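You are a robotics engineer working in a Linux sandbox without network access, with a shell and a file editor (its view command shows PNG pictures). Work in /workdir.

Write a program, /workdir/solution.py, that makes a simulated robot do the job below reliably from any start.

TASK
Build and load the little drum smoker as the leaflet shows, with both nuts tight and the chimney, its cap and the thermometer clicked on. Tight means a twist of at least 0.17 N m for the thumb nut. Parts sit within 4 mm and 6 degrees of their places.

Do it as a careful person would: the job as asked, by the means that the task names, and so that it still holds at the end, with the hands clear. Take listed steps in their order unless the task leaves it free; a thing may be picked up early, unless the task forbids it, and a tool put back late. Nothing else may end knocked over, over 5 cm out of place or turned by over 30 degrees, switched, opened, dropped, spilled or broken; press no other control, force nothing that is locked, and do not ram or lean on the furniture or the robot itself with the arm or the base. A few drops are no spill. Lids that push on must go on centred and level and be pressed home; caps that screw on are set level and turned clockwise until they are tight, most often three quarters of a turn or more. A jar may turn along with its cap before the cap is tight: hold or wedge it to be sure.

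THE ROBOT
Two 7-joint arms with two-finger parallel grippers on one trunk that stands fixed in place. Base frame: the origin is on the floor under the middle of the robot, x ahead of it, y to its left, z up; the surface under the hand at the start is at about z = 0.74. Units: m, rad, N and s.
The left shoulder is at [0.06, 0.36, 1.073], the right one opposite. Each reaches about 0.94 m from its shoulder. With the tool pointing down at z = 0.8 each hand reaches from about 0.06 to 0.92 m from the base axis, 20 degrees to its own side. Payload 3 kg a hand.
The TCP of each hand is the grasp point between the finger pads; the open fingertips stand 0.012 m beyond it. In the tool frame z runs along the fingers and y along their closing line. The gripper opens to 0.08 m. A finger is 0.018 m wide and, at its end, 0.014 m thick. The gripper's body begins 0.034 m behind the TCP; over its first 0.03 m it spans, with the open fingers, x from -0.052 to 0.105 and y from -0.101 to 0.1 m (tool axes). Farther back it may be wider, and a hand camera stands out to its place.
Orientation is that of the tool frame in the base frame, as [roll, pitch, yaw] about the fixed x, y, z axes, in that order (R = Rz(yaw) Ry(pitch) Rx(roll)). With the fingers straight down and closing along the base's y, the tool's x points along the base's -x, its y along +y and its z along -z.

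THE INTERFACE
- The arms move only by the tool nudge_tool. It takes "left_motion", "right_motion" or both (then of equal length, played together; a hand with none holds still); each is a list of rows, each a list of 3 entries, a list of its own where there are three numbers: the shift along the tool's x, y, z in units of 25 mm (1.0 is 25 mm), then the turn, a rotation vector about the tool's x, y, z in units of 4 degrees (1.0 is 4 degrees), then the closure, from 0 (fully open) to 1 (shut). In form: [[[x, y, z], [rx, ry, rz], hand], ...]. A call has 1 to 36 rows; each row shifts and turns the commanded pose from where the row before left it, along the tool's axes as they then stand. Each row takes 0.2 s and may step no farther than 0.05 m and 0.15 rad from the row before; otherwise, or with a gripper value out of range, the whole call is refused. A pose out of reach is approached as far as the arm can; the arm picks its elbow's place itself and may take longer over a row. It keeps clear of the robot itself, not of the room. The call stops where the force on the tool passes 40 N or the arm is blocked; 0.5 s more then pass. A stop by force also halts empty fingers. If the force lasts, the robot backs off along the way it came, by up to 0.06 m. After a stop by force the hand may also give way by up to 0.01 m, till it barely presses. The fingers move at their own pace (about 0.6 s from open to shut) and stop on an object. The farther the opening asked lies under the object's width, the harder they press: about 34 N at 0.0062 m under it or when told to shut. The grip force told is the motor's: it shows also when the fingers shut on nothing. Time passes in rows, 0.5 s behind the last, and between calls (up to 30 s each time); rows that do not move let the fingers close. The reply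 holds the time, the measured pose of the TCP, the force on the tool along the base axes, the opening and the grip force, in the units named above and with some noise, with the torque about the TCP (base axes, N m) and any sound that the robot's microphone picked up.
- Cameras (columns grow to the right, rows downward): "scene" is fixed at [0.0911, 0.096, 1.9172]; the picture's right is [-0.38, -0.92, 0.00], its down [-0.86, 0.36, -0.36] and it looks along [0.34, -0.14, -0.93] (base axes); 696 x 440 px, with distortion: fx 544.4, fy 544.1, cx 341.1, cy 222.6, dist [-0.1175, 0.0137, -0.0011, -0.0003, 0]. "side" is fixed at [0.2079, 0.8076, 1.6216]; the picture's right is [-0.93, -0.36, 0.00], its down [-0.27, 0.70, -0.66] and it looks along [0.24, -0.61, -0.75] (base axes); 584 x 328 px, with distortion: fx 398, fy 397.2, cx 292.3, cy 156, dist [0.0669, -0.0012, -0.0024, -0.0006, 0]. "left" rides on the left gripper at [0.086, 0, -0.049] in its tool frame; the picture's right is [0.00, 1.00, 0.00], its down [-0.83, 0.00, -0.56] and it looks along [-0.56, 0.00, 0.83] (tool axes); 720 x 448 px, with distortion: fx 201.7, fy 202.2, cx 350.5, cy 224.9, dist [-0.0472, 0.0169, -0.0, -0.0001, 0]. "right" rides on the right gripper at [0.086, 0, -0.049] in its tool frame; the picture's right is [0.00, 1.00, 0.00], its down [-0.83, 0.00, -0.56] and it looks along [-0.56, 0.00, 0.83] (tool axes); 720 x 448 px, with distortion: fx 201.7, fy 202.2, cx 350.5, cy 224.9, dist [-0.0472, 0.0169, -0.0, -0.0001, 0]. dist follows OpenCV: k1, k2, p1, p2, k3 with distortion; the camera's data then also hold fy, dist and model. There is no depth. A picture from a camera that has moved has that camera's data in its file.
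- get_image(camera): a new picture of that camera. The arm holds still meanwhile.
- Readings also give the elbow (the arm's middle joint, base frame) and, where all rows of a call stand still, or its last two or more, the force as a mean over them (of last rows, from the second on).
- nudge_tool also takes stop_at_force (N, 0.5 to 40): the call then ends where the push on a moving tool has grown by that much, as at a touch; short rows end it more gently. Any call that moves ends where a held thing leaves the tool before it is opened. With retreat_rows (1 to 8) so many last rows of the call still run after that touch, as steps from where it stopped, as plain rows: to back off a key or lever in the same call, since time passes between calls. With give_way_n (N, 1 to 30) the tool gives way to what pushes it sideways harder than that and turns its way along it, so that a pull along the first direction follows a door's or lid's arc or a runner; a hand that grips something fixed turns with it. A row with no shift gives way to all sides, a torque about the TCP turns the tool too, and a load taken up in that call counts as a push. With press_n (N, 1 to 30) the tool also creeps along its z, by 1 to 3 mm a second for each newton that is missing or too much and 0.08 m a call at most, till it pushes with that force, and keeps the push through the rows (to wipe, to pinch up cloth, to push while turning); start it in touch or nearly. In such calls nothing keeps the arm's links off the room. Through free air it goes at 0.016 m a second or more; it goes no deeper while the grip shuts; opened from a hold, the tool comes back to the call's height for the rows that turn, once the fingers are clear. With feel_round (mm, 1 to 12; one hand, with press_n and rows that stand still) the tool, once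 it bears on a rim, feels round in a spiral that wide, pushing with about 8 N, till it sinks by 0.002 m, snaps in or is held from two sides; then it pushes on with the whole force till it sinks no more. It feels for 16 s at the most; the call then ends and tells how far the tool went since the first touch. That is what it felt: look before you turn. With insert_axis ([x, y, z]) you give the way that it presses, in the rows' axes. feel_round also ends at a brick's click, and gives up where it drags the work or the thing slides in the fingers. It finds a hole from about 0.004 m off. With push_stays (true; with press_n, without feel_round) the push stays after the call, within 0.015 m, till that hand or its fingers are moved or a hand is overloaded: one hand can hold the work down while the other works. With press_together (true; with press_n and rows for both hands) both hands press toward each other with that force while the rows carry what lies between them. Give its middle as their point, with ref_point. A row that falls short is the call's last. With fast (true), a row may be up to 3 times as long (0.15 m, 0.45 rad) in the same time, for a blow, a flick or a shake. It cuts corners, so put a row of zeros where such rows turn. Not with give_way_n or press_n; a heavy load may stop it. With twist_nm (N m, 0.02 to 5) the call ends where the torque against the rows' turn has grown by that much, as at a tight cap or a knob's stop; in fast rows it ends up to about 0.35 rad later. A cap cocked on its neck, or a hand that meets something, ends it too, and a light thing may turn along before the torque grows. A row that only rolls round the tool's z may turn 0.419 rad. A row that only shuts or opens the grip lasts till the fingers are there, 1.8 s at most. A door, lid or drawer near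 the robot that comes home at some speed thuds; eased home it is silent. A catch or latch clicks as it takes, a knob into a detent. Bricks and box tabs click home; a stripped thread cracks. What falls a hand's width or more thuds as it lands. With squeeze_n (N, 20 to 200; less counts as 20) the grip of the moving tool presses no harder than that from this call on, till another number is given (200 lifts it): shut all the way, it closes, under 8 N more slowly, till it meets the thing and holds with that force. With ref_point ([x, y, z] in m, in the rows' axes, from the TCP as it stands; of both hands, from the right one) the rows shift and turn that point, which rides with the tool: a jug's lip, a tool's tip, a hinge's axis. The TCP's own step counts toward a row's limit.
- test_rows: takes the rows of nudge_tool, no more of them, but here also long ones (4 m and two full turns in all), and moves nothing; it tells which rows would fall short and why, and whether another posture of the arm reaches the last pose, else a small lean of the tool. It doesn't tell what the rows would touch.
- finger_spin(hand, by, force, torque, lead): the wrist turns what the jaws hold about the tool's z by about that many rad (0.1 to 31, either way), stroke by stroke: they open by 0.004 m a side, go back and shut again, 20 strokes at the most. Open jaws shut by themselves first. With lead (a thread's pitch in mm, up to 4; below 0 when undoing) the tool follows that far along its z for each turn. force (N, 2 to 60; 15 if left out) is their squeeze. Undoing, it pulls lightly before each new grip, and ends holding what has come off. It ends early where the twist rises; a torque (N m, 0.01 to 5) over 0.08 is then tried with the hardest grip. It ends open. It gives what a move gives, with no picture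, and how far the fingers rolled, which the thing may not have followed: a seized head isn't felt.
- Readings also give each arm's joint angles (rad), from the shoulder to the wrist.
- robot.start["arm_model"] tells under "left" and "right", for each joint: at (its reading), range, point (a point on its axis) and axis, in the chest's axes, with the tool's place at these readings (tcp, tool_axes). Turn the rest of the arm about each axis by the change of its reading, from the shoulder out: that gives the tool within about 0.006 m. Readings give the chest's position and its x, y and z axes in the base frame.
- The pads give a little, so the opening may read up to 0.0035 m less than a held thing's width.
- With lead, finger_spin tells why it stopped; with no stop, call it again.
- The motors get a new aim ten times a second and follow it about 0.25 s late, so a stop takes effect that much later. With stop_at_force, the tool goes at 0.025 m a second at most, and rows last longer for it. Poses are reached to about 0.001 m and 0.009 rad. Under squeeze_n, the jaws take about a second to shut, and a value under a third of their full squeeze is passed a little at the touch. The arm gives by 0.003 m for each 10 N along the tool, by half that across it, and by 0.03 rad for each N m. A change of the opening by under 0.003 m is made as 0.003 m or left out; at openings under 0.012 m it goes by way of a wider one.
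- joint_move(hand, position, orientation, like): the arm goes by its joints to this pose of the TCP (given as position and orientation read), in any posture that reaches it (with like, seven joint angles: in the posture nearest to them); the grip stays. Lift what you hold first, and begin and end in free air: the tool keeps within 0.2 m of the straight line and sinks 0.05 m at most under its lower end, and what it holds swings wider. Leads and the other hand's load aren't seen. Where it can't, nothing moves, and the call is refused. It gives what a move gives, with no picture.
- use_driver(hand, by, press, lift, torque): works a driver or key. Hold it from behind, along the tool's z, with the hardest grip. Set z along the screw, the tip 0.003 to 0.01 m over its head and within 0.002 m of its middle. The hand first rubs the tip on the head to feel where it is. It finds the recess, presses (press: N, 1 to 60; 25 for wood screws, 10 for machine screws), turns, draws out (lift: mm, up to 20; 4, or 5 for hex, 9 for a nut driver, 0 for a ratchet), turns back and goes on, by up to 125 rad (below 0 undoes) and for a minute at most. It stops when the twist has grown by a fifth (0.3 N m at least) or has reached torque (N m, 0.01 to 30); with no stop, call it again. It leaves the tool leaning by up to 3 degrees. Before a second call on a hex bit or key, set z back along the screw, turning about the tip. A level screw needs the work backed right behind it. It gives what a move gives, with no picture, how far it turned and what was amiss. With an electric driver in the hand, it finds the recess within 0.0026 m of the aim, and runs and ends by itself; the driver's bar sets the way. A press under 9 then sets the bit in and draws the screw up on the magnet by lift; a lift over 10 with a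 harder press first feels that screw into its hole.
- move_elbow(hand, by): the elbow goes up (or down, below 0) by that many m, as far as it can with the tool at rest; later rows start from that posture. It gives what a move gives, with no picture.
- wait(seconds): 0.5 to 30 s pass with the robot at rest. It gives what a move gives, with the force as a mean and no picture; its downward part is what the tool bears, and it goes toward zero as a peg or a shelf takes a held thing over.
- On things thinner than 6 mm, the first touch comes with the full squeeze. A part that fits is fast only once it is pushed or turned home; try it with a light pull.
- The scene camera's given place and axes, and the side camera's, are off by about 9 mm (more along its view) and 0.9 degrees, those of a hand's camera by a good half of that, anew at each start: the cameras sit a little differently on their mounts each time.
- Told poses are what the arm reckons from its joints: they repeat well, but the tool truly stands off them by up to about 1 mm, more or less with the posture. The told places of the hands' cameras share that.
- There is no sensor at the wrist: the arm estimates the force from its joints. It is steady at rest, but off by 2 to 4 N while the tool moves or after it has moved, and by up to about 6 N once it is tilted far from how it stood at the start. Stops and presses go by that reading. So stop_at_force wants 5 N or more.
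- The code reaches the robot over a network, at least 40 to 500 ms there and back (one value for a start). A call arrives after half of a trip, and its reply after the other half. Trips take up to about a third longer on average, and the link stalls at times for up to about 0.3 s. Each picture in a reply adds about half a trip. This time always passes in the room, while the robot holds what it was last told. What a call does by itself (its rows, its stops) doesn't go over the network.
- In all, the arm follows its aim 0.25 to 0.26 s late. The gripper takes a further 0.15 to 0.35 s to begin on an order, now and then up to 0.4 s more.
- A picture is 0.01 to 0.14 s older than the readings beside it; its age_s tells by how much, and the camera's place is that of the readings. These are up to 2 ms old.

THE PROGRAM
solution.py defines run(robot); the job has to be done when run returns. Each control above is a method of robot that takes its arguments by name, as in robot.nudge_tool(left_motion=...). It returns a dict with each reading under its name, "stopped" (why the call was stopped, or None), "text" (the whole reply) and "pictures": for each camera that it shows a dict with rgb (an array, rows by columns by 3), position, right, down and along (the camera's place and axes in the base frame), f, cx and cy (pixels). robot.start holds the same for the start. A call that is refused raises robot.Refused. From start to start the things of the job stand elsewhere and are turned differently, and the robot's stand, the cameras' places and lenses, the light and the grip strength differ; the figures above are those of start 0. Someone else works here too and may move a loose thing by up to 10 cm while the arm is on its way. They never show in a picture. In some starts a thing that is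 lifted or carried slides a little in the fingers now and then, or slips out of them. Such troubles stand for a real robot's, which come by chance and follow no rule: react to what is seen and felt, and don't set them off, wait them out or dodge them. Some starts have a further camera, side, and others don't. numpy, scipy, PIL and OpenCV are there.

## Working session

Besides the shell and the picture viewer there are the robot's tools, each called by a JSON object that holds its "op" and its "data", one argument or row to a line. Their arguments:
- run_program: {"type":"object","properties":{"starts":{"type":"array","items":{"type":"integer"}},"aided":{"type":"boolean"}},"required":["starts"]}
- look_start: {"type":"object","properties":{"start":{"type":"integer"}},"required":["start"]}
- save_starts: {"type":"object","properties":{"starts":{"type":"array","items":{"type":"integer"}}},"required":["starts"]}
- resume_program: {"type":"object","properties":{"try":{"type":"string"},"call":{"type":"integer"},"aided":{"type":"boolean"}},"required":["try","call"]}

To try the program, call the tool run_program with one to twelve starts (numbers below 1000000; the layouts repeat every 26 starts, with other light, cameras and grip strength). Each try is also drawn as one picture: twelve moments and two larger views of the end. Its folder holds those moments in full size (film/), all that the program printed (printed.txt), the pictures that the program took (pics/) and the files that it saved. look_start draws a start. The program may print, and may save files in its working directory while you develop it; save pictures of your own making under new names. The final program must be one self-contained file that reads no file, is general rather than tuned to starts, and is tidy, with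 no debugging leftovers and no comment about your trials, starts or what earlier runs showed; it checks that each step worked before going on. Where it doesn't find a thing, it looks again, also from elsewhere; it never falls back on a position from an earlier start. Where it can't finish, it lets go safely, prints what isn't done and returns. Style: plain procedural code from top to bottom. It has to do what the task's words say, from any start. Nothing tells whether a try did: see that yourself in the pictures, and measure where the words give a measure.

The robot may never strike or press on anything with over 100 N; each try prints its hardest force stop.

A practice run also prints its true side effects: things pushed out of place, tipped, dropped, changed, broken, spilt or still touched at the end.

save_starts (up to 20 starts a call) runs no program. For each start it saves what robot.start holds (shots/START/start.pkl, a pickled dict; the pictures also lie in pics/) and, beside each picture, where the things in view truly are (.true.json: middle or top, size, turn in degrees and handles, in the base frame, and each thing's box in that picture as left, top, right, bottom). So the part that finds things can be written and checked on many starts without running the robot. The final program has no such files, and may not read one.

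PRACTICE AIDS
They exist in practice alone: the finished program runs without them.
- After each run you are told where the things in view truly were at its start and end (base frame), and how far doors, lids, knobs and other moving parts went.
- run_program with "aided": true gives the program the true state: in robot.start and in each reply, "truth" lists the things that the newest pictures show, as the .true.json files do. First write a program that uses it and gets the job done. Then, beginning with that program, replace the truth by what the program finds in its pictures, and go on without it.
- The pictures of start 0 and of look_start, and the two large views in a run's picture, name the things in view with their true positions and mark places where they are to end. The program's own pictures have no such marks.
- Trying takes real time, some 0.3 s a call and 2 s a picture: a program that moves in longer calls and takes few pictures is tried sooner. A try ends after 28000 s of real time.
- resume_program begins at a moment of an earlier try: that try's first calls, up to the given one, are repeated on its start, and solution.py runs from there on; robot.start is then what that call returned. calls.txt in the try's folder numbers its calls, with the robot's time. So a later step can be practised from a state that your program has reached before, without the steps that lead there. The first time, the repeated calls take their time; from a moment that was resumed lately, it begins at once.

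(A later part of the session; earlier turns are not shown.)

```bash
cd /workdir; cat src/a_*.py src/b_*.py src/c_*.py
```

```text
"""Builds and loads the little drum smoker. Lengths are in mm, angles in degrees, poses are 4 x 4 matrices."""
import itertools
from functools import lru_cache

import cv2
import numpy as np
from scipy import ndimage
from scipy.spatial import KDTree
from scipy.spatial.transform import Rotation

X, Y, Z = np.eye(3)


# ---------------------------------------------------------------- poses

def pose(place=(0, 0, 0), turn=(0, 0, 0)):
    """The pose with this place and this rotation vector."""
    T = np.eye(4)
    T[:3, :3] = Rotation.from_rotvec(np.array(turn, float), degrees=True).as_matrix()
    T[:3, 3] = place
    return T


def shift(x=0.0, y=0.0, z=0.0):
    return pose((x, y, z))


def spin(angle, axis=Z):
    return pose(turn=angle * axis)


def inv(T):
    return np.linalg.inv(T)


def apply(T, points):
    return np.asarray(points, float) @ T[:3, :3].T + T[:3, 3]


def unit(v):
    return v / np.maximum(np.linalg.norm(v, axis=-1, keepdims=True), 1e-9)


def rotvec(T):
    return Rotation.from_matrix(T[:3, :3]).as_rotvec(degrees=True)


def nudged(T, step):
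    """T shifted by step[:3] and turned about its own origin by step[3:], both in the outer axes."""
    out = pose(turn=step[3:]) @ T
    out[:3, 3] = T[:3, 3] + step[:3]
    return out


def apart(A, B):
    """The step that nudges pose A onto pose B."""
    return np.r_[B[:3, 3] - A[:3, 3], rotvec(B @ inv(A))]


def heading(v):
    return np.degrees(np.arctan2(v[1], v[0]))


def angle(a, b):
    return np.degrees(np.arccos(np.clip(unit(a) @ unit(b), -1, 1)))


def wrap(a, period=360):
    return (a + period / 2) % period - period / 2


# ---------------------------------------------------------------- solids

def lathe(profile, x=0.0, y=0.0):
    """A solid of revolution about an upright axis; the profile lists (radius, height)."""
    return dict(profile=np.array(profile, float), at=np.array([x, y, 0.0]))


def post(radius, low, high, x=0.0, y=0.0):
    return lathe([(0, low), (radius, low), (radius, high), (0, high)], x, y)


def tube(inner, outer, low, high, x=0.0, y=0.0):
    return lathe([(inner, low), (outer, low), (outer, high), (inner, high), (inner, low)], x, y)


def box(xs, ys, zs):
    return dict(low=np.min([xs, ys, zs], 1).astype(float), high=np.max([xs, ys, zs], 1).astype(float))


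def first_hit(solids, origins, rays, skip=0.8):
    """How far each ray runs, beyond skip, before it meets a solid, and which solid that is."""
    origins = np.broadcast_to(origins, rays.shape)
    rays = np.where(np.abs(rays) < 1e-9, 1e-9, rays)
    runs = []
    for solid in solids:
        if 'low' in solid:
            a, b = (solid['low'] - origins) / rays, (solid['high'] - origins) / rays
            near, far = np.minimum(a, b).max(1), np.maximum(a, b).min(1)
            runs.append(np.where((far > near + 1e-3) & (far > skip), np.maximum(near, skip), np.inf))
            continue
        (r0, z0), (r1, z1) = solid['profile'][:-1].T, solid['profile'][1:].T
        (px, py, pz), (dx, dy, dz) = (origins - solid['at']).T[..., None], rays.T[..., None]
        flat = z0 == z1
        slope = (r1 - r0) / np.where(flat, 1, z1 - z0)
        radius = r0 + slope * (pz - z0)
        a = dx * dx + dy * dy - (slope * dz) ** 2 + 1e-12
        b = px * dx + py * dy - radius * slope * dz
        root = b * b - a * (px * px + py * py - radius ** 2)
        t = (-b + np.sqrt(np.abs(root)) * np.array([-1, 1])[:, None, None]) / a
        t = np.where(flat, (z0 - pz) / dz, t)
        r, z = np.hypot(px + t * dx, py + t * dy), pz + t * dz
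        met = np.where(flat, (r - r0) * (r - r1) < 0, (root > 0) & ((z - z0) * (z - z1) < 0)) & (t > skip)
        runs.append(np.where(met, t, np.inf).min((0, 2)))
    return np.min(runs, 0), np.argmin(runs, 0)


def edges(solids, eye, step):
    """Points on the edges of the solids as seen from eye, their tangents, and which lie on an outline."""
    points, tangents, outline = [], [], []

    def line(a, b, is_outline):
        n = max(1, int(np.linalg.norm(b - a) / step))
        points.append(a + np.outer((np.arange(n) + 0.5) / n, b - a))
        tangents.append(np.tile(unit(b - a), (n, 1)))
        outline.append(np.full(n, is_outline))

    for solid in solids:
        if 'low' in solid:
            ends = solid['low'], solid['high']
            facing = eye < ends[0], eye > ends[1]
            for k, i, j in (0, 1, 2), (1, 2, 0), (2, 0, 1):
                for m, n in (0, 0), (0, 1), (1, 0), (1, 1):
                    if facing[m][i] or facing[n][j]:
                        a, b = ends[0].copy(), ends[1].copy()
                        a[i] = b[i] = ends[m][i]
                        a[j] = b[j] = ends[n][j]
                        line(a, b, facing[m][i] != facing[n][j])
            continue
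        profile, seen_from = solid['profile'], eye - solid['at']
        far, side = np.hypot(*seen_from[:2]) + 1e-9, np.arctan2(seen_from[1], seen_from[0])
        dr, dz = np.diff(profile, axis=0).T
        limit = dz * profile[:-1, 0] + dr * (seen_from[2] - profile[:-1, 1])
        for i, (r, z) in enumerate(profile[:-1]):
            if r > 0:
                n = max(10, int(2 * np.pi * r / step))
                phi = np.arange(n) * 2 * np.pi / n
                here, before = (dz[k] * far * np.cos(phi - side) > limit[k] for k in (i, i - 1))
                sharp = angle(np.r_[dr[i], dz[i]], np.r_[dr[i - 1], dz[i - 1]]) > 55
                shown = here | before if sharp else here != before
                phi, n = phi[shown], shown.sum()
                points.append(solid['at'] + np.c_[r * np.cos(phi), r * np.sin(phi), np.full(n, z)])
                tangents.append(np.c_[-np.sin(phi), np.cos(phi), np.zeros(n)])
                outline.append((here != before)[shown])
            if dz[i] > step / 2 and abs(limit[i]) < dz[i] * far:
                for phi in side + np.array([-1, 1]) * np.arccos(limit[i] / (dz[i] * far)):
                    out = np.array([np.cos(phi), np.sin(phi), 0])
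                    line(*(solid['at'] + out * r + Z * z for r, z in profile[i:i + 2]), True)
    return np.vstack(points), np.vstack(tangents), np.concatenate(outline)


def skin(solid, step):
    """Points all over the surface of a solid, at most step apart."""
    def spread(a, b):
        return np.linspace(a, b, int(np.linalg.norm(b - a) / step) + 2)

    if 'low' in solid:
        points = np.stack(np.meshgrid(*map(spread, solid['low'], solid['high'])), -1).reshape(-1, 3)
        return points[((points == solid['low']) | (points == solid['high'])).any(1)]
    rings = np.vstack([spread(a, b) for a, b in zip(solid['profile'], solid['profile'][1:])])
    turns = [spread(0, 2 * np.pi * r)[1:] / max(r, 1e-9) for r, _ in rings]
    return solid['at'] + np.vstack([np.c_[r * np.cos(phi), r * np.sin(phi), np.full(len(phi), z)]
                                    for (r, z), phi in zip(rings, turns)])


def distance(solids, points):
    """How near the nearest point comes to the solids."""
    least = np.inf
    for solid in solids:
        if 'low' in solid:
            beyond = np.maximum(solid['low'] - points, points - solid['high'])
            each = np.linalg.norm(np.maximum(beyond, 0), axis=1) + np.minimum(beyond.max(1), 0)
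        else:
            x, y, z = (points - solid['at']).T
            side, out = np.diff(solid['profile'], axis=0), np.c_[np.hypot(x, y), z][:, None] - solid['profile'][:-1]
            along = np.clip((out * side).sum(2) / (side * side).sum(1), 0, 1)
            each = np.linalg.norm(out - along[..., None] * side, axis=2)
        least = min(least, each.min(initial=np.inf))
    return least


def model(solids, step=4.0):
    """The solids with points on their surface and a ball around them."""
    cloud = np.vstack([skin(solid, step) for solid in solids])
    middle = (cloud.min(0) + cloud.max(0)) / 2
    return dict(solids=solids, cloud=cloud, middle=middle, radius=np.linalg.norm(cloud - middle, axis=1).max())


# ---------------------------------------------------------------- the kit
# Most parts have their origin in the middle of their foot. On the smoker, x runs toward the right ear.

def both(make):
    return [make(-1), make(1)]


def ears(start, low):
    return both(lambda s: box((s * start, s * 132), (-15, 15), (low, low + 3)))


def saddle(s, y):
    xs = s * 54, s * 66
    return [box(xs, (y - 7.4, y + 7.4), (94.5, 97))] + both(lambda t: box(xs, (y + t * 7.4, y + t * 9.7), (94.5, 106)))


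PEGS = (42, 0), (0, 42), (-42, 0), (0, -42)
MAT_THICKNESS = 12
SHAPES = {
    'base': [lathe([(0, 24), (71.5, 24), (71.5, 67), (80, 67), (80, 70), (69, 70), (69, 28), (0, 28)])]
    + ears(79, 67) + both(lambda s: post(2.8, 70, 87.5, s * 116)),
    'basket': [lathe([(0, 0), (66, 0), (66, 20), (64, 20), (64, 3), (18, 3), (18, 11), (15.5, 11), (15.5, 3), (0, 3)])]
    + [lathe([(0, 3), (3.7, 3), (3.7, 14), (1.2, 21), (0, 21)], *at) for at in PEGS],
    'briquette': [lathe([(6.6, 0), (14.7, 0), (16.3, 1.6), (16.3, 33), (13.9, 34.6), (6.6, 34.6), (6.6, 0)])],
    'chunk': [lathe([(0, 0), (12.7, 0), (13.9, 1.2), (13.9, 37.2), (12, 38.4), (0, 38.4)])],
    'drum': [tube(72.5, 75, 0, 120)] + ears(74, 0) + both(lambda s: post(4, 2.9, 3.05, s * 116))
    + [solid for s in (-1, 1) for y in (-24, 24) for solid in saddle(s, y)],
    'nut': [lathe([(0, 0), (7.6, 0), (7.6, 8.5), (11.3, 8.5), (12.4, 9.6), (12.4, 21.2), (10, 22.7), (0, 22.7)])],
    'rod': [post(5, -65, 65)],
    'hanger': [lathe([(0, -84), (5.2, -82.7), (9, -79), (10.4, -73.7), (10.4, -22), (9, -17), (5.2, -13), (0, -11.7)]),
               box((-6.2, 6.2), (-6.8, 6.8), (2, 17.6)), box((-5.9, 5.9), (-33.5, 33.5), (0, 2))]
    + both(lambda s: box((-5.9, 5.9), (s * 31, s * 33.5), (-4.5, 0))),
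    'lid': [lathe([(0, 0), (79.5, 0), (79.5, 10), (75, 12), (75, 30), (68, 38), (6, 38), (6, 49), (13, 49), (13, 66),
                   (0, 66)]), tube(3, 8, 38, 58, -46), post(12, 38, 48, 45)],
    'thermometer': [lathe([(0, 0), (0.6, 0), (2.4, 3.8), (2.4, 19), (5.1, 19), (5.1, 26), (16.6, 26), (17.8, 27.2),
                           (17.8, 37.2), (16, 38.4), (0, 38.4)])],
    'chimney': [lathe([(13.5, 0), (14.6, 0), (14.6, 46.9), (12.9, 48), (11.8, 48), (11.8, 1.1), (13.5, 0)])],
    'cap': [lathe([(0, 0), (18.1, 0), (18.1, 13.3), (16, 14.7), (13.5, 17), (10, 18.4), (5, 19.5), (0, 20)])],
    'rack': both(lambda s: box((s * 19.7, s * 28.2), (-94.5, 94.5), (88, 97.5)))
    + both(lambda s: box((-28.2, 28.2), (s * 85, s * 94.5), (0, 88))),
    'rests': both(lambda s: box((s * 46, s * 54), (-10, 10), (0, 16))),
    'block': [box((-14, 14), (-14, 14), (0, 23.5))],
    'mat': [box((-448.5, 448.5), (-176.5, 176.5), (-MAT_THICKNESS, 0))],
    'leaflet': [box((-204, 204), (0, 1), (0, 292))],
}
MODELS = {kind: model(solids, 12 if kind in ('mat', 'leaflet') else 4) for kind, solids in SHAPES.items()}
# Colours are log(red / green), log(blue / green) and log brightness, each less that of the mat.
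STEEL, BLACK, WOOD, RED = (0.12, 0.17, 0.25), (0.15, 0.15, -1.05), (0.37, -0.25, 0.05), (0.9, -0.05, -1.0)
COLOURS = dict(basket=STEEL, rod=STEEL, chimney=STEEL, thermometer=STEEL, briquette=BLACK, lid=BLACK,
               drum=RED, hanger=RED, chunk=(0.36, -0.15, -0.85), nut=(0.35, -1.0, -0.5), cap=(0.7, -0.47, -0.2))
PALM = [box((-19, 19), (-101, 101), (-34.4, -100)), box((-28, 36), (-98, 98), (-42, -100)),
        box((-52, 0), (-19, 19), (-42.7, -100))]
WRIST = model([box((86, 100), (-14, 14), (-46.5, -100)), box((72, 105), (-14, 14), (-53, -100)),
               box((36, 110), (-14, 14), (-61, -100)), box((-48, 48), (-48, 48), (-100, -300))], 25)


@lru_cache(None)
def jaws(width):
    """The gripper, opened to this width, in the tool's axes."""
    steps = (9.5, 14, (12.3, -4)), (12, 20, (-4, -14)), (14, 26, (-14, -24)), (15, 32, (-24, -35))
    return model(PALM + [box((-half, half), (s * width / 2, s * (width / 2 + out)), zs)
                         for half, out, zs in steps for s in (-1, 1)], 15)


def thing(kind, T):
    return dict(MODELS[kind], kind=kind, pose=T)


def centre(part):
    return apply(part['pose'], part['middle'])


def lean(T):
    return angle(T[:3, 2], Z)


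# ---------------------------------------------------------------- moving

HANDS = 'left', 'right'
SHOULDER = dict(left=np.array([60, 360, 1073]), right=np.array([60, -360, 1073]))
MID_YAW = dict(left=-45, right=45)
DOWN = spin(180, Y)
CAMERA = pose((86.15, 0, -48.65), -34.2 * Y) @ spin(90)

now = {}
bias = dict(left=np.zeros(6), right=np.zeros(6))
opening = dict(left=80, right=80)
sounds = []


class Trouble(Exception):
    """A step did not go as planned."""


def call(control, **arguments):
    try:
        now['reading'] = reply = getattr(now['robot'], control)(**arguments)
    except now['robot'].Refused as refusal:
        raise Trouble(f'the robot refused: {refusal}')
    if reply.get('heard'):
        sounds.append(str(reply['heard']))
    return reply


def told_tool(hand):
    T = shift(*np.multiply(now['reading'][hand + '_position'], 1000))
    T[:3, :3] = Rotation.from_euler('xyz', now['reading'][hand + '_orientation']).as_matrix()
    return T


def tool(hand):
    return nudged(told_tool(hand), bias[hand])


def gap(hand):
    return 1000 * now['reading'][hand + '_finger_gap']


def pointing(place, yaw=0.0, pitch=0.0):
    """The tool pointing down. At yaw 0 its camera is on the robot's side; pitch lowers the camera."""
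    return pose(place, yaw * Z) @ spin(-pitch, Y) @ DOWN


def raised(T, height):
    return shift(z=height) @ T


def wrist_yaw(hand, T):
    """The yaw of the tool, counted within the range that the last joint has at this place."""
    _, _, z, w = Rotation.from_matrix((T @ DOWN)[:3, :3]).as_quat()
    middle = heading(T[:3, 3] - SHOULDER[hand]) + MID_YAW[hand]
    return middle + wrap(2 * heading((w, z)) - middle)


def way(hand, start, goals, step, turn):
    """The poses on straight lines through the goals, at most step and turn apart."""
    poses = []
    for goal in goals:
        yaw = wrist_yaw(hand, goal) - wrist_yaw(hand, start)
        yaw = wrap(yaw) if abs(wrap(yaw)) < 25 else yaw
        lean = rotvec(spin(-yaw) @ goal @ inv(start))
        move = goal[:3, 3] - start[:3, 3]
        n = int(max(np.linalg.norm(move) / step, np.hypot(yaw, np.linalg.norm(lean)) / turn) + 1)
        for part in np.arange(1, n + 1) / n:
            T = spin(part * yaw) @ pose(turn=part * lean) @ start
            T[:3, 3] = start[:3, 3] + part * move
            poses.append(T)
        start = goal
    return poses


def rows(hand, poses, start=None):
    steps = [inv(a) @ b for a, b in zip([tool(hand) if start is None else start] + poses, poses)]
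    return [[(T[:3, 3] / 25).tolist(), (rotvec(T) / 4).tolist(), 1 - opening[hand] / 80] for T in steps]


def play(hand, poses, **options):
    """Runs the tool through the poses and tells whether something stopped it."""
    motion = rows(hand, poses)
    for first in range(0, len(motion), 36):
        if call('nudge_tool', **{hand + '_motion': motion[first:first + 36]}, **options)['stopped']:
            return True
    return False


def miss(hand, goal):
    step = apart(tool(hand), goal)
    return np.linalg.norm(step[:3]) + np.linalg.norm(step[3:])


def move(hand, *goals, step=45, turn=8, within=6.0, **options):
    if play(hand, way(hand, tool(hand), goals, step, turn), **options):
        raise Trouble(f'the {hand} hand was stopped on its way')
    for _ in range(2):
        if within < miss(hand, goals[-1]) < 25:
            play(hand, way(hand, tool(hand), goals[-1:], 10, 3))
    if miss(hand, goals[-1]) > max(within, 6):
        raise Trouble(f'the {hand} hand fell short')


def feel(hand, *goals, step=3, force=6):
    """Goes slowly through the goals and tells whether it touched something."""
    return play(hand, way(hand, tool(hand), goals, step, 2), stop_at_force=force)


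def press(hand, force, **options):
    """Pushes straight down with this force."""
    play(hand, [tool(hand)] * 5, press_n=force, insert_axis=(-tool(hand)[2, :3]).tolist(), **options)


def reaches(hand, *goals):
    poses = way(hand, tool(hand), goals, 250, 45)
    try:
        reply = now['robot'].test_rows(**{hand + '_motion': rows(hand, poses)})
    except now['robot'].Refused:
        return False
    return not any('fall short' in name for name in reply)
```

```bash
cd /workdir; cat src/d_*.py src/e_*.py src/f_*.py
```

```text
# ---------------------------------------------------------------- pictures

CONTRAST = np.array([(0.5, 2, 0), (0.5, -2, -2), (0.5, 0, 2)])
mount = dict(left=np.eye(4), right=np.eye(4))
fixed = {}


def make_view(hand, picture):
    told = shift(*np.multiply(picture['position'], 1000))
    told[:3, :3] = Rotation.from_matrix(np.c_[picture['right'], picture['down'], picture['along']]).as_matrix()
    view = dict(hand=hand, tool=told @ inv(CAMERA), gap=gap(hand), image=np.float32(picture['rgb']),
                focal=np.array([picture['f'], picture['fy']]), centre=np.array([picture['cx'], picture['cy']]),
                dist=picture['dist'][:4])
    view.update(grain=grain(view['image']), masks={})
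    bias[hand] = apart(told_tool(hand), view['tool'])
    return view


def look(hand):
    return make_view(hand, now['robot'].get_image(camera=hand)['pictures'][hand])


def grain(image):
    """For each pixel the direction of its edge, as the cosine and sine of twice its angle; weak edges count less."""
    smooth = cv2.GaussianBlur(np.sqrt(image + 6), (0, 0), 0.8)
    gx, gy = (cv2.Sobel(smooth, -1, *order) for order in ((1, 0), (0, 1)))
    xx, yy, xy = (product.sum(2) for product in (gx * gx, gy * gy, gx * gy))
    return np.dstack([xx - yy, 2 * xy]) / (xx + yy + 4 * np.median(xx + yy) + 6)[..., None]


def tint(colours):
    logs = np.log(colours + 12)
    return np.concatenate([logs[..., [0, 2]] - logs[..., [1]], logs.mean(-1, keepdims=True)], -1)


def likeness(colour, tints, slack=(0.16, 0.18, 0.55)):
    return np.exp(-(((tints - fixed['mat tint'] - colour) / slack) ** 2).sum(-1))


def mask(view, colour):
    """How like this colour each pixel is, in light or shade."""
    if colour not in view['masks']:
        tints = tint(cv2.GaussianBlur(view['image'], (0, 0), 0.7))
        view['masks'][colour] = np.float32(likeness(colour, tints, (0.13, 0.16, 1.1)))
    return view['masks'][colour]


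def camera(view):
    return view['tool'] @ mount[view['hand']] @ CAMERA


def project(view, points):
    x, y, z = np.moveaxis(apply(inv(camera(view)), points), -1, 0)
    x, y = np.clip([x, y] / np.maximum(z, 1e-3), -2.5, 2.5)
    k1, k2, p1, p2 = view['dist']
    r = x * x + y * y
    scale = 1 + k1 * r + k2 * r * r + 2 * (p1 * y + p2 * x)
    return np.stack([x * scale + p2 * r, y * scale + p1 * r], -1) * view['focal'] + view['centre']


def sample(image, pixels):
    pixels = np.float32(pixels)
    flat = pixels.reshape(-1, 2)
    padded = np.resize(flat, (len(flat) // 1000 + 1, 1000, 2))
    values = cv2.remap(image, padded, None, cv2.INTER_LINEAR)
    return values.reshape(padded.size // 2, -1)[:len(flat)].reshape(*pixels.shape[:-1], -1)


def in_picture(view, pixels):
    return ((pixels > 4) & (pixels < np.array(view['image'].shape[1::-1]) - 5)).all(-1)


def in_sight(view, points, things):
    """Which points the camera sees past its own hand and the things."""
    eye = camera(view)[:3, 3]
    seen = in_picture(view, project(view, points))
    rays, lengths = unit(eye - points), np.linalg.norm(eye - points, axis=1)
    for other in [dict(jaws(round(view['gap'])), pose=view['tool'])] + things:
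        near = seen & (np.linalg.norm(np.cross(centre(other) - points, rays), axis=1) < other['radius'])
        if near.any():
            T = inv(other['pose'])
            seen[near] = first_hit(other['solids'], apply(T, points[near]), rays[near] @ T[:3, :3].T)[0] > lengths[near]
    return seen


def seen_edges(part, view, others, spacing=3.0):
    """The part's edges that show in the view, about spacing pixels apart: points, tangents, outline marks."""
    eye = apply(inv(part['pose']), camera(view)[:3, 3])
    step = max(spacing * np.linalg.norm(eye) / view['focal'][0], part['radius'] / 25)
    points, tangents, outline = edges(part['solids'], eye, step)
    seen = in_sight(view, apply(part['pose'], points), others + [part])
    return points[seen], tangents[seen], outline[seen]


def normals(view, points, tangents):
    pixels = project(view, points)
    along = unit(project(view, points + 0.1 * tangents) - pixels)
    return pixels, along[..., ::-1] * (-1, 1)


def edge_support(view, points, tangents, shifts):
    """For each shift of the points, how well the picture's edges run along them, as a sum over the points."""
    across = normals(view, points, tangents)[1]
    wanted = np.c_[across[:, 0] ** 2 - across[:, 1] ** 2, 2 * across.prod(1)]
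    return (sample(view['grain'], project(view, points + shifts[:, None])) * wanted).sum((1, 2))


def colour_support(view, points, tangents, shifts, middle, colour):
    """For each shift of an outline, how much more the colour shows just inside it than just outside, as a sum."""
    pixels, across = normals(view, points, tangents)
    out = 2 * across * np.sign((across * (pixels - project(view, middle))).sum(1, keepdims=True))
    pixels = project(view, points + shifts[:, None])
    return (sample(mask(view, colour), pixels - out) - sample(mask(view, colour), pixels + out)).sum((1, 2))


def edge_offsets(view, points, tangents, reach):
    """Rows for a least-squares fit: pixels per mm of each point, pixels to the nearest edge, and a weight."""
    pixels, across = normals(view, points, tangents)
    offsets = np.arange(-reach - 1.5, reach + 1.6, 0.5)
    line = pixels[:, None] + offsets[:, None] * across[:, None]
    colours = sum(sample(view['image'], line + side * across[:, None, ::-1] * (-1, 1)) for side in (-1.2, 0, 1.2)) / 3
    colours = colours @ CONTRAST
    slope = np.linalg.norm(colours[:, 4:] - colours[:, :-4] + colours[:, 3:-1] - colours[:, 1:-3], axis=2) / 3
    before, here, after, offsets = slope[:, :-2], slope[:, 1:-1], slope[:, 2:], offsets[3:-3]
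    merit = ((here >= after) & (here > before)) * np.sqrt(here) * np.exp(-1.5 * (offsets / reach) ** 2)
    best = np.arange(len(points)), merit.argmax(1)
    found = offsets[best[1]] + ((before - after) / np.minimum(before - 2 * here + after, -1e-6))[best].clip(-2, 2) / 4
    rates = np.stack([((project(view, points + 0.01 * e) - pixels) * across).sum(1) * 100 for e in (X, Y, Z)], 1)
    return rates, found, (merit[best] > 0) * np.clip(here[best] / 15, 0, 1) ** 2


def pose_rates(rates, points, T):
    """Pixels per step of the pose T that carries the points."""
    return np.c_[rates, np.radians(np.cross(points - T[:3, 3], rates))]


def robust_step(rates, offsets, weights, reach, drift, leeway):
    """The step that best explains the offsets, while drift plus step stays within about leeway."""
    step, stiffness = np.zeros(len(drift)), 2 / np.square(leeway)
    for _ in range(5):
        trust = weights / (1 + (3 * (offsets - rates @ step) / reach) ** 2) ** 2
        step = np.linalg.solve(rates.T @ (rates * trust[:, None]) + np.diag(stiffness),
                               rates.T @ (trust * offsets) - stiffness * drift)
    return step


def grid(half, step, heights=(0,)):
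    line = np.arange(-half, half + step / 2, step)
    return np.stack(np.meshgrid(line, line, heights), -1).reshape(-1, 3)


def scan(part, views, others, shifts):
    """The share of the part's edges that the views bear out, for each shift of the part."""
    total, count = np.zeros(len(shifts)), 15
    for view in views:
        points, tangents, outline = seen_edges(part, view, others, 5)
        points, tangents = apply(part['pose'], points), tangents @ part['pose'][:3, :3].T
        count += len(points)
        if len(points):
            total += edge_support(view, points, tangents, shifts)
        if outline.any() and part['kind'] in COLOURS:
            total += 0.7 * colour_support(view, points[outline], tangents[outline], shifts, centre(part),
                                          COLOURS[part['kind']])
    return total / count


def slide(part, views, others, shifts):
    """The part, moved by the shift that the views bear out best."""
    support = scan(part, views, others, shifts)
    return dict(part, pose=shift(*shifts[support.argmax()]) @ part['pose'], support=support.max())


def fit(part, views, others, leeway, reaches=(4, 3, 2, 1.5)):
    """The part, moved so that its edges lie on those in the views; leeway is in mm and degrees."""
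    T = part['pose']
    for reach in reaches:
        found = []
        for view in views:
            points, tangents, _ = seen_edges(dict(part, pose=T), view, others)
            if len(points):
                points = apply(T, points)
                rates, offsets, weights = edge_offsets(view, points, tangents @ T[:3, :3].T, reach)
                found.append((pose_rates(rates, points, T), offsets, weights))
        if found:
            T = nudged(T, robust_step(*map(np.concatenate, zip(*found)), reach, apart(part['pose'], T), leeway))
    part = dict(part, pose=T)
    return dict(part, support=scan(part, views, others, np.zeros((1, 3)))[0])


def best(parts):
    return max(parts, key=lambda part: part['support'])


def track(part, views, others, shifts, leeway, guesses=(), margin=0.08):
    """The part near its expected pose, unless it matches better by the margin after a shift of it or of a guess."""
    kept = fit(part, views, others, np.minimum(leeway, 0.4), (2, 1.5))
    moved = best([slide(start, views, others, shifts) for start in [part, *guesses]])
    moved = fit(moved, views, others, leeway, (3, 2, 1.5))
    return moved if moved['support'] > kept['support'] + margin else kept


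# ---------------------------------------------------------------- where the hand cameras truly sit

def fingertip_edges(width):
    """Points and tangents of the edges that the open fingertips show to their camera, in the tool's axes."""
    lines = np.array([[(10.3, 2, 8.2), (10.3, 11.6, 8.2)], [(10.3, 8.2, -4.6), (10.3, 8.2, 6.2)],
                      [(10.3, 13.1, -4.6), (10.3, 13.1, 6.2)], [(-6.5, 1.5, -6.6), (-6.5, 5.8, -6.6)],
                      [(-4.5, 7.3, -6.6), (8.3, 7.3, -6.6)]]) + Y * width / 2
    starts, ends = np.vstack([lines, lines * (1, -1, 1)]).transpose(1, 0, 2)
    points = np.linspace(starts, ends, 8).reshape(-1, 3)
    return points, np.tile(unit(ends - starts), (8, 1))


def mount_rates(rates, points, view):
    """Pixels per step of the camera's mount."""
    world = -pose_rates(rates, points, view['tool'] @ mount[view['hand']])
    return world @ np.kron(np.eye(2), view['tool'][:3, :3])


def calibrate(hand, views, parts):
    """Sets the camera's mount so that the fingertips and the parts look right in all views; returns the parts."""
    blend = np.mean([view['image'] for view in views], 0)
    fingers = dict(views[0], tool=np.eye(4), image=blend, grain=grain(blend))
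    tips, tip_tangents = fingertip_edges(np.mean([view['gap'] for view in views]))
    if np.allclose(mount[hand], np.eye(4)):
        shifts = grid(14, 1, np.arange(-14, 15))
        mount[hand] = shift(*-shifts[edge_support(fingers, tips, tip_tangents, shifts).argmax()])
        parts = [slide(part, views[:3], [], grid(21, 3, np.arange(-21, 22, 3))) for part in parts]
    first = [part['pose'] for part in parts]
    leeway = np.r_[10, 10, 10, 1, 1, 1, np.tile((20, 20, 20, 1, 1, 5), len(parts))]
    for reach in 4, 3, 3, 2, 2, 1.5:
        rates, offsets, weights = edge_offsets(fingers, tips, tip_tangents, reach)
        found = [(np.c_[mount_rates(rates, tips, fingers), np.zeros((len(tips), 6 * len(parts)))], offsets, 3 * weights)]
        for view in views:
            for k, part in enumerate(parts):
                points, tangents, _ = seen_edges(part, view, parts[:k] + parts[k + 1:])
                if len(points):
                    points = apply(part['pose'], points)
                    rates, offsets, weights = edge_offsets(view, points, tangents @ part['pose'][:3, :3].T, reach)
                    own = np.kron(np.eye(len(parts))[k], pose_rates(rates, points, part['pose']))
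                    found.append((np.c_[mount_rates(rates, points, view), own], offsets, weights))
        drift = np.concatenate([apart(np.eye(4), mount[hand])] + [apart(T, p['pose']) for T, p in zip(first, parts)])
        steps = robust_step(*map(np.concatenate, zip(*found)), reach, drift, leeway).reshape(-1, 6)
        mount[hand] = nudged(mount[hand], steps[0])
        parts = [dict(part, pose=nudged(part['pose'], step)) for part, step in zip(parts, steps[1:])]
    return parts


# ---------------------------------------------------------------- finding things

# Per kind: the heights and the radius of the patch that shows it, the tilts it can rest at, its period in yaw.
LOOKS = dict(drum=((10,), 60, (0, 8), 180), lid=((20,), 60, (0, 7), 360), basket=((5,), 50, (0, 7), 90),
             briquette=((10,), 10, (0, 90), 0), chunk=((10,), 8, (0, 90), 0), chimney=((12, 42), 9, (90, 0), 0),
             nut=((12,), 7, (0, 90, 180), 0), cap=((8,), 10, (0, 180), 0), rod=((12,), 3, (90,), 0),
             thermometer=((31, 15), 10, (0, 57, 90, 180), 0), hanger=((10,), 9, (93,), 0))
SURE = 0.55
world = []


def obstacles(*but):
    return [part for part in world if not any(part is other for other in but)]


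def mat_level():
    return fixed['level']


def ground(points, margin=0):
    """The height of the mat or the table under the points; margin widens the mat."""
    on_mat = (np.abs(apply(inv(fixed['mat']['pose']), points)[..., :2]) < SHAPES['mat'][0]['high'][:2] + margin).all(-1)
    return mat_level() - MAT_THICKNESS * ~on_mat


def behind_leaflet(points, margin):
    x, y, _ = apply(inv(fixed['leaflet']['pose']), points).T
    return (np.abs(x) < 204 + 5 * margin) & (y > -margin)


def best_views(views, place, others, count=5):
    """The nearest views that show this place."""
    probes = place + grid(10, 10)
    ranked = sorted(views, key=lambda view: np.linalg.norm(camera(view)[:3, 3] - place))
    return [view for view in ranked if in_sight(view, probes, others).mean() > 0.4][:count]


def tints(views, points, others=()):
    """The colour at each point, as the median over the views; a point inside a part shows that part from all sides."""
    layers = []
    for view in views:
        rays = unit(points - camera(view)[:3, 3])
        useful = in_sight(view, points, list(others)) & (rays[:, 2] < -0.6)
        if others:
            useful &= in_sight(view, points + 90 * rays, [fixed['leaflet']])
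        layers.append(np.where(useful[:, None], tint(sample(view['image'], project(view, points))), 9))
    layers = np.sort(layers, 0)
    middle = np.maximum((layers < 9).sum(0) - 1, 0)[None]
    return (np.take_along_axis(layers, middle // 2, 0) + np.take_along_axis(layers, -(-middle // 2), 0))[0] / 2


def patches(kind, views, others, around, half, count):
    """Places near around where something unknown shows; those with this kind's colour come first."""
    heights, radius = LOOKS[kind][:2]
    step = 4 if radius < 20 else 10
    places = grid(half, step) + (*around[:2], mat_level())
    x, y, _ = apply(inv(fixed['mat']['pose']), places).T
    free = (np.abs(x) < 660) & (y > -205) & (y < 300)
    taken = np.vstack([apply(other['pose'], other['cloud']) for other in others
                       if other['kind'] not in ('leaflet', 'block', 'rests')])
    free[free] = KDTree(taken[:, :2]).query(places[free, :2], distance_upper_bound=5)[0] > 5
    merits = []
    for height in heights:
        merit = 1.0 * (free & ~behind_leaflet(places + height * Z, 12))
        for hiding in [], others:
            if (merit > 0.1).any():
                seen = tints(views, places[merit > 0.1] + height * Z, hiding)
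                plain = likeness((0, 0, 0), seen, (0.12, 0.16, 0.45)) + likeness(WOOD, seen, (0.2, 0.2, 0.9))
                merit[merit > 0.1] = likeness(COLOURS[kind], seen) + 0.3 * (plain < 0.4) * (seen[:, 0] < 9)
        merits.append(ndimage.gaussian_filter(merit.reshape(-1, int(len(merit) ** 0.5)), radius / step / 1.5))
    merit, found = np.max(merits, 0).ravel(), []
    while len(found) < count and merit.max() > 0.1:
        found.append(places[merit.argmax()] + heights[0] * Z)
        merit[np.linalg.norm((places - found[-1])[:, :2], axis=1) < radius + 14] = 0
    return found


def resting(kind, place, tilt, yaw):
    """The part as it would rest on the mat with its middle over this place."""
    T = spin(yaw) @ spin(tilt, Y)
    x, y, _ = place - apply(T, MODELS[kind]['middle'])
    return thing(kind, shift(x, y, mat_level() - apply(T, MODELS[kind]['cloud'])[:, 2].min()) @ T)


def turn_to_match(part, views, others, period):
    """The part, turned about its axis to where its ears, pegs or sockets show."""
    body, details = dict(part, solids=part['solids'][:1]), dict(part, solids=part['solids'][1:])
    yaws = np.arange(0, period, 250 / part['radius'])
    support = [scan(dict(details, pose=part['pose'] @ spin(yaw)), views, others + [body], np.zeros((1, 3))) for yaw in yaws]
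    return dict(part, pose=part['pose'] @ spin(yaws[np.argmax(support)]))


def identify(kind, place, views, others):
    """The best match for a part of this kind near the place."""
    radius, tilts, period = LOOKS[kind][1:]
    views = best_views(views, place, others)
    if period:
        shifts = grid(40, 4, (0, -6, -MAT_THICKNESS))
        bodies = [dict(resting(kind, place, tilt, yaw), solids=SHAPES[kind][:1])
                  for tilt in tilts for yaw in range(0, 360, 45 if tilt else 360)]
        body = fit(best([slide(body, views, others, shifts) for body in bodies]), views, others, (5, 5, 5, 4, 4, 0.01))
        part = turn_to_match(thing(kind, body['pose']), views, others, period)
        return fit(part, views, others, (5, 5, 5, 3, 3, 5))
    levels = np.arange(ground(place, -15), ground(place, 15) + 1, 4) - mat_level()
    shifts = grid(12, 3, np.r_[levels, {'thermometer': [6], 'rod': [9.5]}.get(kind, [])])
    along = {'rod': (-50, -25, 0, 25, 50), 'hanger': (-10, 15, 40)}.get(kind, (0,))
    span = 180 if kind in ('briquette', 'chunk', 'chimney', 'rod') else 360
    if len(levels) > 1 and span == 180 and kind != 'rod':
        tilts += (70, 110)
    matches = []
    for tilt in tilts:
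        yaws = np.arange(0, span, 15 if tilt % 180 else span) + heading(fixed['mat']['pose'][:3, 0])
        starts = [resting(kind, place, tilt, yaw) for yaw in yaws]
        part = best([slide(start, views, others, np.vstack([shifts + start['pose'][:3, 2] * d for d in along]))
                     for start in starts])
        matches.append(settle(part, views, others))
        if matches[-1]['support'] > 0.62:
            break
    return best(matches)


def play_at_rest(part, rise):
    """The leeway for fitting a part that rests on a level surface, whose height is known to within rise."""
    period = LOOKS[part['kind']][-1]
    at_edge = ground(centre(part), -20) != ground(centre(part), 20)
    tilt = 5 if at_edge else 1 if period else 0.3
    return 5, 5, 2 if at_edge else rise, tilt, tilt, 10 if period or 20 < lean(part['pose']) < 160 else 0.01


def settle(part, views, others):
    return fit(part, views, others, play_at_rest(part, 2), (3, 2, 2, 1.5))


def find(kind, views, others, count=1, around=None, half=680):
    """Up to count parts of this kind that show in the views."""
    around = fixed['mat']['pose'][:3, 3] if around is None else around
    found = []
    for place in patches(kind, views, others, around, half, count + 9):
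        sure = [part for part in found if part['support'] > SURE]
        if all(distance(part['solids'], apply(inv(part['pose']), [place])) > 16 for part in sure):
            part = identify(kind, place, views, others + sure)
            if not behind_leaflet(apply(part['pose'], part['cloud']), -3).any():
                found.append(part)
            if sum(part['support'] > SURE for part in found) == count:
                break
    return sorted(found, key=lambda part: -part['support'])


def hunt(kind, guess, views, half, yaws=(0,)):
    """The fixture of this kind, looked for within half of the guessed pose."""
    if kind != 'mat':
        views = best_views(views, apply(guess, MODELS[kind]['middle']), [], 4)
    tile = min(half, 40)
    starts = [thing(kind, nudged(guess, np.r_[at, yaw * Z])) for at in grid(half - tile, 2 * tile) for yaw in yaws]
    part = best([slide(part, views, obstacles(), grid(tile, min(4, tile / 3))) for part in starts])
    return fit(part, views, obstacles(), (20, 20, 2, 0.3, 0.3, 5))
```

```bash
cd /workdir; cat src/g_*.py src/h_*.py
```

```text
# ---------------------------------------------------------------- planning grips and ways

def round_grips(height, pitches=(0, 12, -12)):
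    return [pointing((0, 0, height + abs(pitch) / 8), 0, pitch) for pitch in pitches]


def slanted_grips(height, pitches=(40, 45), aside=4.5):
    """Grips that can take a lying part and set it upright."""
    return [pointing((-aside, 0, height), 0, pitch) for pitch in pitches]


def from_below(grips, length):
    """The same grips from the part's other end, to lay down one that stands on its head."""
    return [shift(z=length) @ OVER @ grip for grip in grips]


def turns(period):
    return [spin(yaw) for yaw in range(0, 360, period)]


LYING, OVER = spin(90, Y), spin(180, X)
END_OVER_END = shift(z=48) @ OVER
# Per kind: the width between the jaws, the tool's poses on the part, and the turns that leave the part alike.
GRIPS = dict(
    basket=(36, [spin(45) @ grip for grip in round_grips(17, (0, 8, -8))], turns(90)),
    briquette=(32, round_grips(27) + slanted_grips(30), turns(15) + from_below(turns(15), 34.6)),
    chunk=(28, round_grips(29) + slanted_grips(32), turns(15) + from_below(turns(15), 38.4)),
    drum=(2.5, [spin(at) @ pointing((0, 73.75, 106), yaw, pitch) for at in (0, -25, 25) for yaw in (0, 180)
                for pitch in (0, 8, -8)], turns(180)),
    nut=(24.5, slanted_grips(21.5, (15, 20), 4) + slanted_grips(18, (40,)) + from_below(slanted_grips(14, (30,), 3), 22.7),
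         turns(15)),
    rod=(10, [shift(z=along) @ inv(LYING) @ grip for along in (0, -20, 20, -30, 30)
              for grip in round_grips(5) + round_grips(9, (0,))],
         [flip @ spin(roll) for flip in (np.eye(4), OVER) for roll in (0, -8, 8, -15, 15)]),
    hanger=(14, round_grips(15) + slanted_grips(17, (43,), 9), turns(180)),
    lid=(26, [turn @ grip for turn in turns(30) for grip in round_grips(57)], turns(360)),
    thermometer=(35, round_grips(33, (0, 12, -12, 25)) + slanted_grips(33, (35, 45), 2)
                 + from_below(slanted_grips(33, (30,), 3), 41), turns(15)),
    chimney=(29, round_grips(37) + slanted_grips(36) + from_below(slanted_grips(36), 48), turns(15)),
    cap=(36.4, round_grips(13.5) + slanted_grips(11, (40,)) + from_below(slanted_grips(8, (30,), 2), 12), turns(15)))
MARGIN = 6
PARK = {hand: pointing((400, 1.45 * SHOULDER[hand][1], 1100)) for hand in HANDS}
loads = {}


@lru_cache(None)
def outline_box(kind):
    cloud = MODELS[kind]['cloud']
    return model([box(*zip(cloud.min(0), cloud.max(0)))], 30)


def clearance(T, width, others, load=None):
    """How near the hand at T, with its load, comes to the ground and to the others; 25 stands for far."""
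    least = 25
    bodies = [(jaws(round(width)), T), (WRIST, T)] + ([(outline_box(load['kind']), T @ load['pose'])] if load else [])
    for body, at in bodies:
        points = apply(at, body['cloud'])
        least = min(least, (points[:, 2] - ground(points, 8)).min())
        low, high, back = body['cloud'].min(0) - 25, body['cloud'].max(0) + 25, inv(at)
        for other in others:
            middle = apply(back, centre(other))
            if np.linalg.norm(middle - np.clip(middle, low, high)) < other['radius']:
                points = apply(back @ other['pose'], other['cloud'])
                least = min(least, distance(body['solids'], points[((points > low) & (points < high)).all(1)]))
    return least


def strain(hand, T):
    """How awkward a pose is for the arm: stretched, twisted, slanted or far over on the other arm's side."""
    slant, wrist = 180 - lean(T), T[:3, 3] - 207 * T[:3, 2]
    if slant > 56 or abs(wrist[1]) > 680:
        return np.inf
    arm = wrist - SHOULDER[hand]
    along = arm @ T[:3, 2]
    stretch = np.hypot(along, np.sqrt(arm @ arm - along ** 2) - 88)
    twist = abs(wrist_yaw(hand, T) - heading(T[:3, 3] - SHOULDER[hand]) - MID_YAW[hand])
    across = max(-np.sign(SHOULDER[hand][1]) * wrist[1], 0)
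    if stretch > 706 or twist > 140:
        return np.inf
    return (max(stretch - 620, 300 - stretch, 0) / 50) ** 2 + (twist / 110) ** 2 + slant / 12 + (across / 150) ** 2


def ranked(hand, poses, width, others):
    """The hand's two best among these tool poses, with their costs."""
    strains = [max(strain(hand, T), strain(hand, raised(T, 60))) for T in poses]
    found = []
    for k in np.argsort(strains):
        if strains[k] == np.inf or len(found) == 2 and strains[k] + 12 / 25 > found[1][0]:
            break
        room = min(clearance(raised(poses[k], height), width, others) for height in (0, 25))
        if room > 0.5:
            found = sorted(found + [(strains[k] + 12 / room, poses[k])], key=lambda item: item[0])[:2]
    return found


def plans(part, goal, others, shunned=()):
    """Ways to carry the part to the goal in one grip, the best first: hand, grip, tool poses to take and leave it."""
    width, grips, alike = GRIPS[part['kind']]
    found = []
    for grip in grips:
        lever = np.linalg.norm(grip[:3, 3] - part['middle']) / 20
        for hand in HANDS:
            takes = ranked(hand, [part['pose'] @ turn @ grip for turn in alike], width + 2 * MARGIN, others)
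            leaves = takes and ranked(hand, [goal @ turn @ grip for turn in alike], width + MARGIN, others)
            for (a, take), (b, leave) in itertools.product(takes, leaves):
                again = sum(hand == same and np.linalg.norm(apart(take, T)) < 35 for same, T in shunned)
                swing = abs(wrist_yaw(hand, take) - wrist_yaw(hand, leave)) / 200
                found.append((a + b + lever + swing + 4 * again + 0.5 * parked(hand), hand, grip, take, leave))
    return [plan[1:] for plan in sorted(found, key=lambda plan: plan[0])]


def workable(candidates):
    """The first plan that the arm can follow."""
    for hand, grip, take, leave in candidates[:20]:
        park(other_hand(hand))
        if reaches(hand, raised(take, 60), take, raised(take, 60), raised(leave, 60), leave):
            return hand, grip, take, leave
    return None


def free_spots(part, others):
    """Places on the mat with room for the part; roomy ones in easy reach of both hands come first."""
    places = apply(fixed['mat']['pose'], grid(1, 0.0625) * (400, 150, 0))
    taken = KDTree(np.vstack([apply(other['pose'], other['cloud'])[:, :2] for other in others]))
    size = np.linalg.norm(part['cloud'][:, :2], axis=1).max()
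    room = np.minimum(taken.query(places[:, :2])[0] - size, 70)
    far = np.max([np.linalg.norm(places - SHOULDER[hand], axis=1) for hand in HANDS], 0)
    usable = (room > 6) & (ground(places, -0.7 * size - 10) == mat_level())
    spots = []
    for k in np.argsort(np.maximum(far, 720) - 3 * room):
        if usable[k] and all(np.linalg.norm(places[k] - spot) > 45 for spot in spots):
            spots.append(places[k])
    return spots


def stopover(part, goal, others, shunned):
    """A pose on the mat from which the part is easier to bring to the goal, and a plan to get it there."""
    yaws = heading(part['pose'][:3, 0]), heading(goal[:3, 0])
    attitudes = [(0, yaw) for yaw in yaws[:2 if LOOKS[part['kind']][-1] else 1]]
    if lean(part['pose']) > 130:
        attitudes += [(tilt, yaw) for tilt in (90, 100) for yaw in (180, 135, 225, 90, 270)]
    if part['kind'] in ('rod', 'hanger'):
        attitudes = [(90, yaw) for yaw in (90, 45, 135, 0, 180, 270)]
    for spot in free_spots(part, others)[:8]:
        for tilt, yaw in attitudes:
            rest = resting(part['kind'], spot, tilt, yaw)
            ways = plans(part, rest['pose'], others, shunned)
            plan = ways and (tilt or plans(rest, goal, others)) and workable(ways)
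            if plan:
                return rest['pose'], plan
    raise Trouble(f'there is no way to take the {part["kind"]}')


def travel(hand, goal, within=6.0):
    """Goes up, across at the least height that clears everything, and down to the goal."""
    start, load = tool(hand), loads.get(hand)
    for height in max(start[2, 3], goal[2, 3]) + np.arange(0, 330, 15):
        up, over = (raised(T, height - T[2, 3]) for T in (start, goal))
        path = way(hand, up, [over], 25, 10)
        if all(clearance(T, max(opening[hand], gap(hand)), world, load) > 18 for T in path[::-1]):
            if load:
                return move(hand, raised(start, min(8, height - start[2, 3])), up, over, goal, within=within)
            return move(hand, up, up, over, over, goal, goal, step=70, turn=16, within=within, fast=True)
    raise Trouble('there is no clear way')


def other_hand(hand):
    return HANDS[hand == 'left']


def parked(hand):
    return miss(hand, PARK[hand]) < 20


def park(hand):
    """Takes the hand out of the other's way, and untwists its arm if need be."""
    if not parked(hand):
        travel(hand, PARK[hand], 20)
        reading = now['reading']
        if abs(reading[hand + '_joint angles'][2]) > 1.2:
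            call('joint_move', hand=hand, position=reading[hand + '_position'],
                 orientation=reading[hand + '_orientation'], like=now['robot'].start[hand + '_joint angles'])


def views_of(place, height=130, pitch=-12, yaws=None):
    """Pictures of a place from several sides, taken by the nearer hand."""
    hand = min(HANDS, key=lambda hand: np.linalg.norm(place - SHOULDER[hand]))
    park(other_hand(hand))
    opening[hand] = 80
    away, views = (place - SHOULDER[hand]) * (1, 1, 0), []
    over = place + height * Z + unit(away) * (np.clip(np.linalg.norm(away), 300, 700) - np.linalg.norm(away))
    middle = heading(away) + MID_YAW[hand]
    for yaw in yaws or heading(away) + np.array([-60, 0, 60]):
        T = pointing(over, middle + np.clip(wrap(yaw - middle), -150, 150), pitch)
        while clearance(T, 80, world) < 20:
            T = raised(T, 10)
        travel(hand, T, np.inf)
        views.append(look(hand))
    return views


# ---------------------------------------------------------------- taking and setting down

def forget(part):
    world[:] = obstacles(part)


def carried(hand):
    return dict(loads[hand], pose=tool(hand) @ loads[hand]['pose'])


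def holds(hand):
    width = GRIPS[loads[hand]['kind']][0]
    return max(width - 4.5, 0.8) < gap(hand) < width + 3


def take(hand, part, grip, T):
    """Grips the part with the tool at about T."""
    kind, expected = part['kind'], dict(part, pose=T @ inv(grip))
    opening[hand] = GRIPS[kind][0] + 2 * MARGIN
    travel(hand, raised(T, 60))
    seen = track(expected, [look(hand)], obstacles(part), grid(6, 1.5), play_at_rest(expected, 0.4))
    part['doubtful'] = True
    if seen['support'] < (0.28 if part.get('looked at') else 0.4):
        raise Trouble(f'the {kind} is not where it was')
    T = seen['pose'] @ grip
    if feel(hand, raised(T, 45), T, step=5, force=9) and feel(hand, T, force=8):
        raise Trouble(f'the fingers met something beside the {kind}')
    opening[hand] = 0
    play(hand, [tool(hand)])
    held = inv(tool(hand)) @ seen['pose']
    loads[hand] = dict(seen, pose=shift(y=-(held @ grip)[1, 3]) @ held, taken=T)
    forget(part)
    if not holds(hand):
        raise Trouble(f'the jaws missed the {kind}')


def measure_load(hand, gripped, view, margin):
    """Sees whether the load still sits in the fingers as it was gripped, or has slid or swung."""
    shifts = np.array([(x, 0, z) for x in np.arange(-9, 9.1, 1.5) for z in np.arange(-6, 16, 1.5)])
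    swung = [dict(gripped, pose=spin(turn, Y) @ gripped['pose']) for turn in (-16, -8, 8, 16)]
    loads[hand] = track(gripped, [dict(view, tool=np.eye(4))], [], shifts, (2, 0.4, 2, 1.5, 4, 1.5), swung, margin)
    if not holds(hand) or loads[hand]['support'] < 0.2:
        raise Trouble(f'the {gripped["kind"]} has slipped')


def follow(host, views, hiding=()):
    """Measures the host anew, and moves all that is built along with it."""
    others = obstacles(host) + list(hiding)
    seen = track(host, views, others, grid(8, 2), (2, 2, 1, 0.1, 0.1, 1), margin=0)
    if seen['support'] < 0.3:
        others = [other for other in others if not other.get('home')]
        turned = [dict(host, pose=host['pose'] @ spin(yaw)) for yaw in (-20, -10, 10, 20)]
        seen = track(host, views, others, grid(110, 4), (10, 10, 1, 0.1, 0.1, 8), turned)
    if seen['support'] < 0.3:
        raise Trouble(f'the {host["kind"]} does not show where it should')
    step = seen['pose'] @ inv(host['pose'])
    for part in world:
        if part.get('home'):
            part['pose'] = step @ part['pose']


def lower(hand, host, offset, way_in, within):
    """Brings the load down to within so far of its place on the host; returns the height that is left."""
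    def over(step):
        return host['pose'] @ shift(*step) @ offset @ inv(loads[hand]['pose'])

    def height():
        return tool(hand)[2, 3] - over((0, 0, 0))[2, 3]

    gripped, step = loads[hand], 5 if way_in[0][2] > 40 else 3
    for attempt, margin in enumerate((0.1, 0, 0.3)):
        if attempt:
            move(hand, raised(over(way_in[0]), 12), step=10)
        else:
            travel(hand, raised(over(way_in[0]), 12))
        view = look(hand)
        measure_load(hand, gripped, view, margin)
        follow(host, [view], [carried(hand)])
        if clearance(over((0, 0, 0)), gap(hand), world) < -1.5:
            continue
        move(hand, raised(over(way_in[0]), 4), step=6, within=2.5)
        feel(hand, *map(over, way_in), over((0, 0, -2.5)), step=step)
        if height() > within and len(way_in) == 1:
            if attempt:
                press(hand, 8, feel_round=4)
            feel(hand, raised(tool(hand), -height() - 2.5), force=7)
        if not holds(hand):
            raise Trouble(f'the {gripped["kind"]} has slipped')
        if height() < within:
            return height()
    raise Trouble(f'the {gripped["kind"]} does not go in')


def clicked():
    return any('snap' in sound or 'click' in sound for sound in sounds)


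def press_home(hand):
    for force in 15, 22, 30:
        if not clicked():
            press(hand, force)


def release(hand):
    """Opens the jaws and lifts the hand clear; returns the part that it held."""
    part, T = carried(hand), tool(hand)
    del loads[hand]
    world.append(part)
    opening[hand] = min(max(gap(hand), GRIPS[part['kind']][0]) + MARGIN + 2, 80)
    play(hand, [raised(T, height) for height in (0, 8, 18, 30, 48, 65)])
    return part


def set_down(hand, T):
    """Carries the load to the tool pose T and leaves it there, on whatever bears it."""
    travel(hand, raised(T, 20))
    feel(hand, raised(T, -1.5), step=4)
    return release(hand)


def let_go():
    """Puts what a hand holds back where it came from or, failing that, straight down."""
    for hand in list(loads):
        if holds(hand):
            try:
                set_down(hand, loads[hand]['taken'])['doubtful'] = True
            except Trouble:
                if holds(hand):
                    feel(hand, raised(tool(hand), mat_level() - tool(hand)[2, 3]), step=4)
        if hand in loads:
            release(hand)['doubtful'] = True


def confirm(hand, part):
    """Checks in new pictures that the part sits at its pose."""
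    for attempt in range(2):
        views = views_of(centre(part), 90) if attempt else [look(hand)]
        seen = track(part, views, obstacles(part), grid(6, 2, (0, 3, 6)), (2, 2, 2, 3, 3, 3))
        off = apart(part['pose'], seen['pose'])
        if seen['support'] > 0.3 and np.linalg.norm(off[:3]) < 4.5 and np.linalg.norm(off[3:5]) < 6:
            part['pose'] = nudged(part['pose'], off * (1, 1, 0, 0, 0, 1))
            return
    part.update(pose=seen['pose'], doubtful=True)
    raise Trouble(f'the {part["kind"]} does not sit at its place')
```

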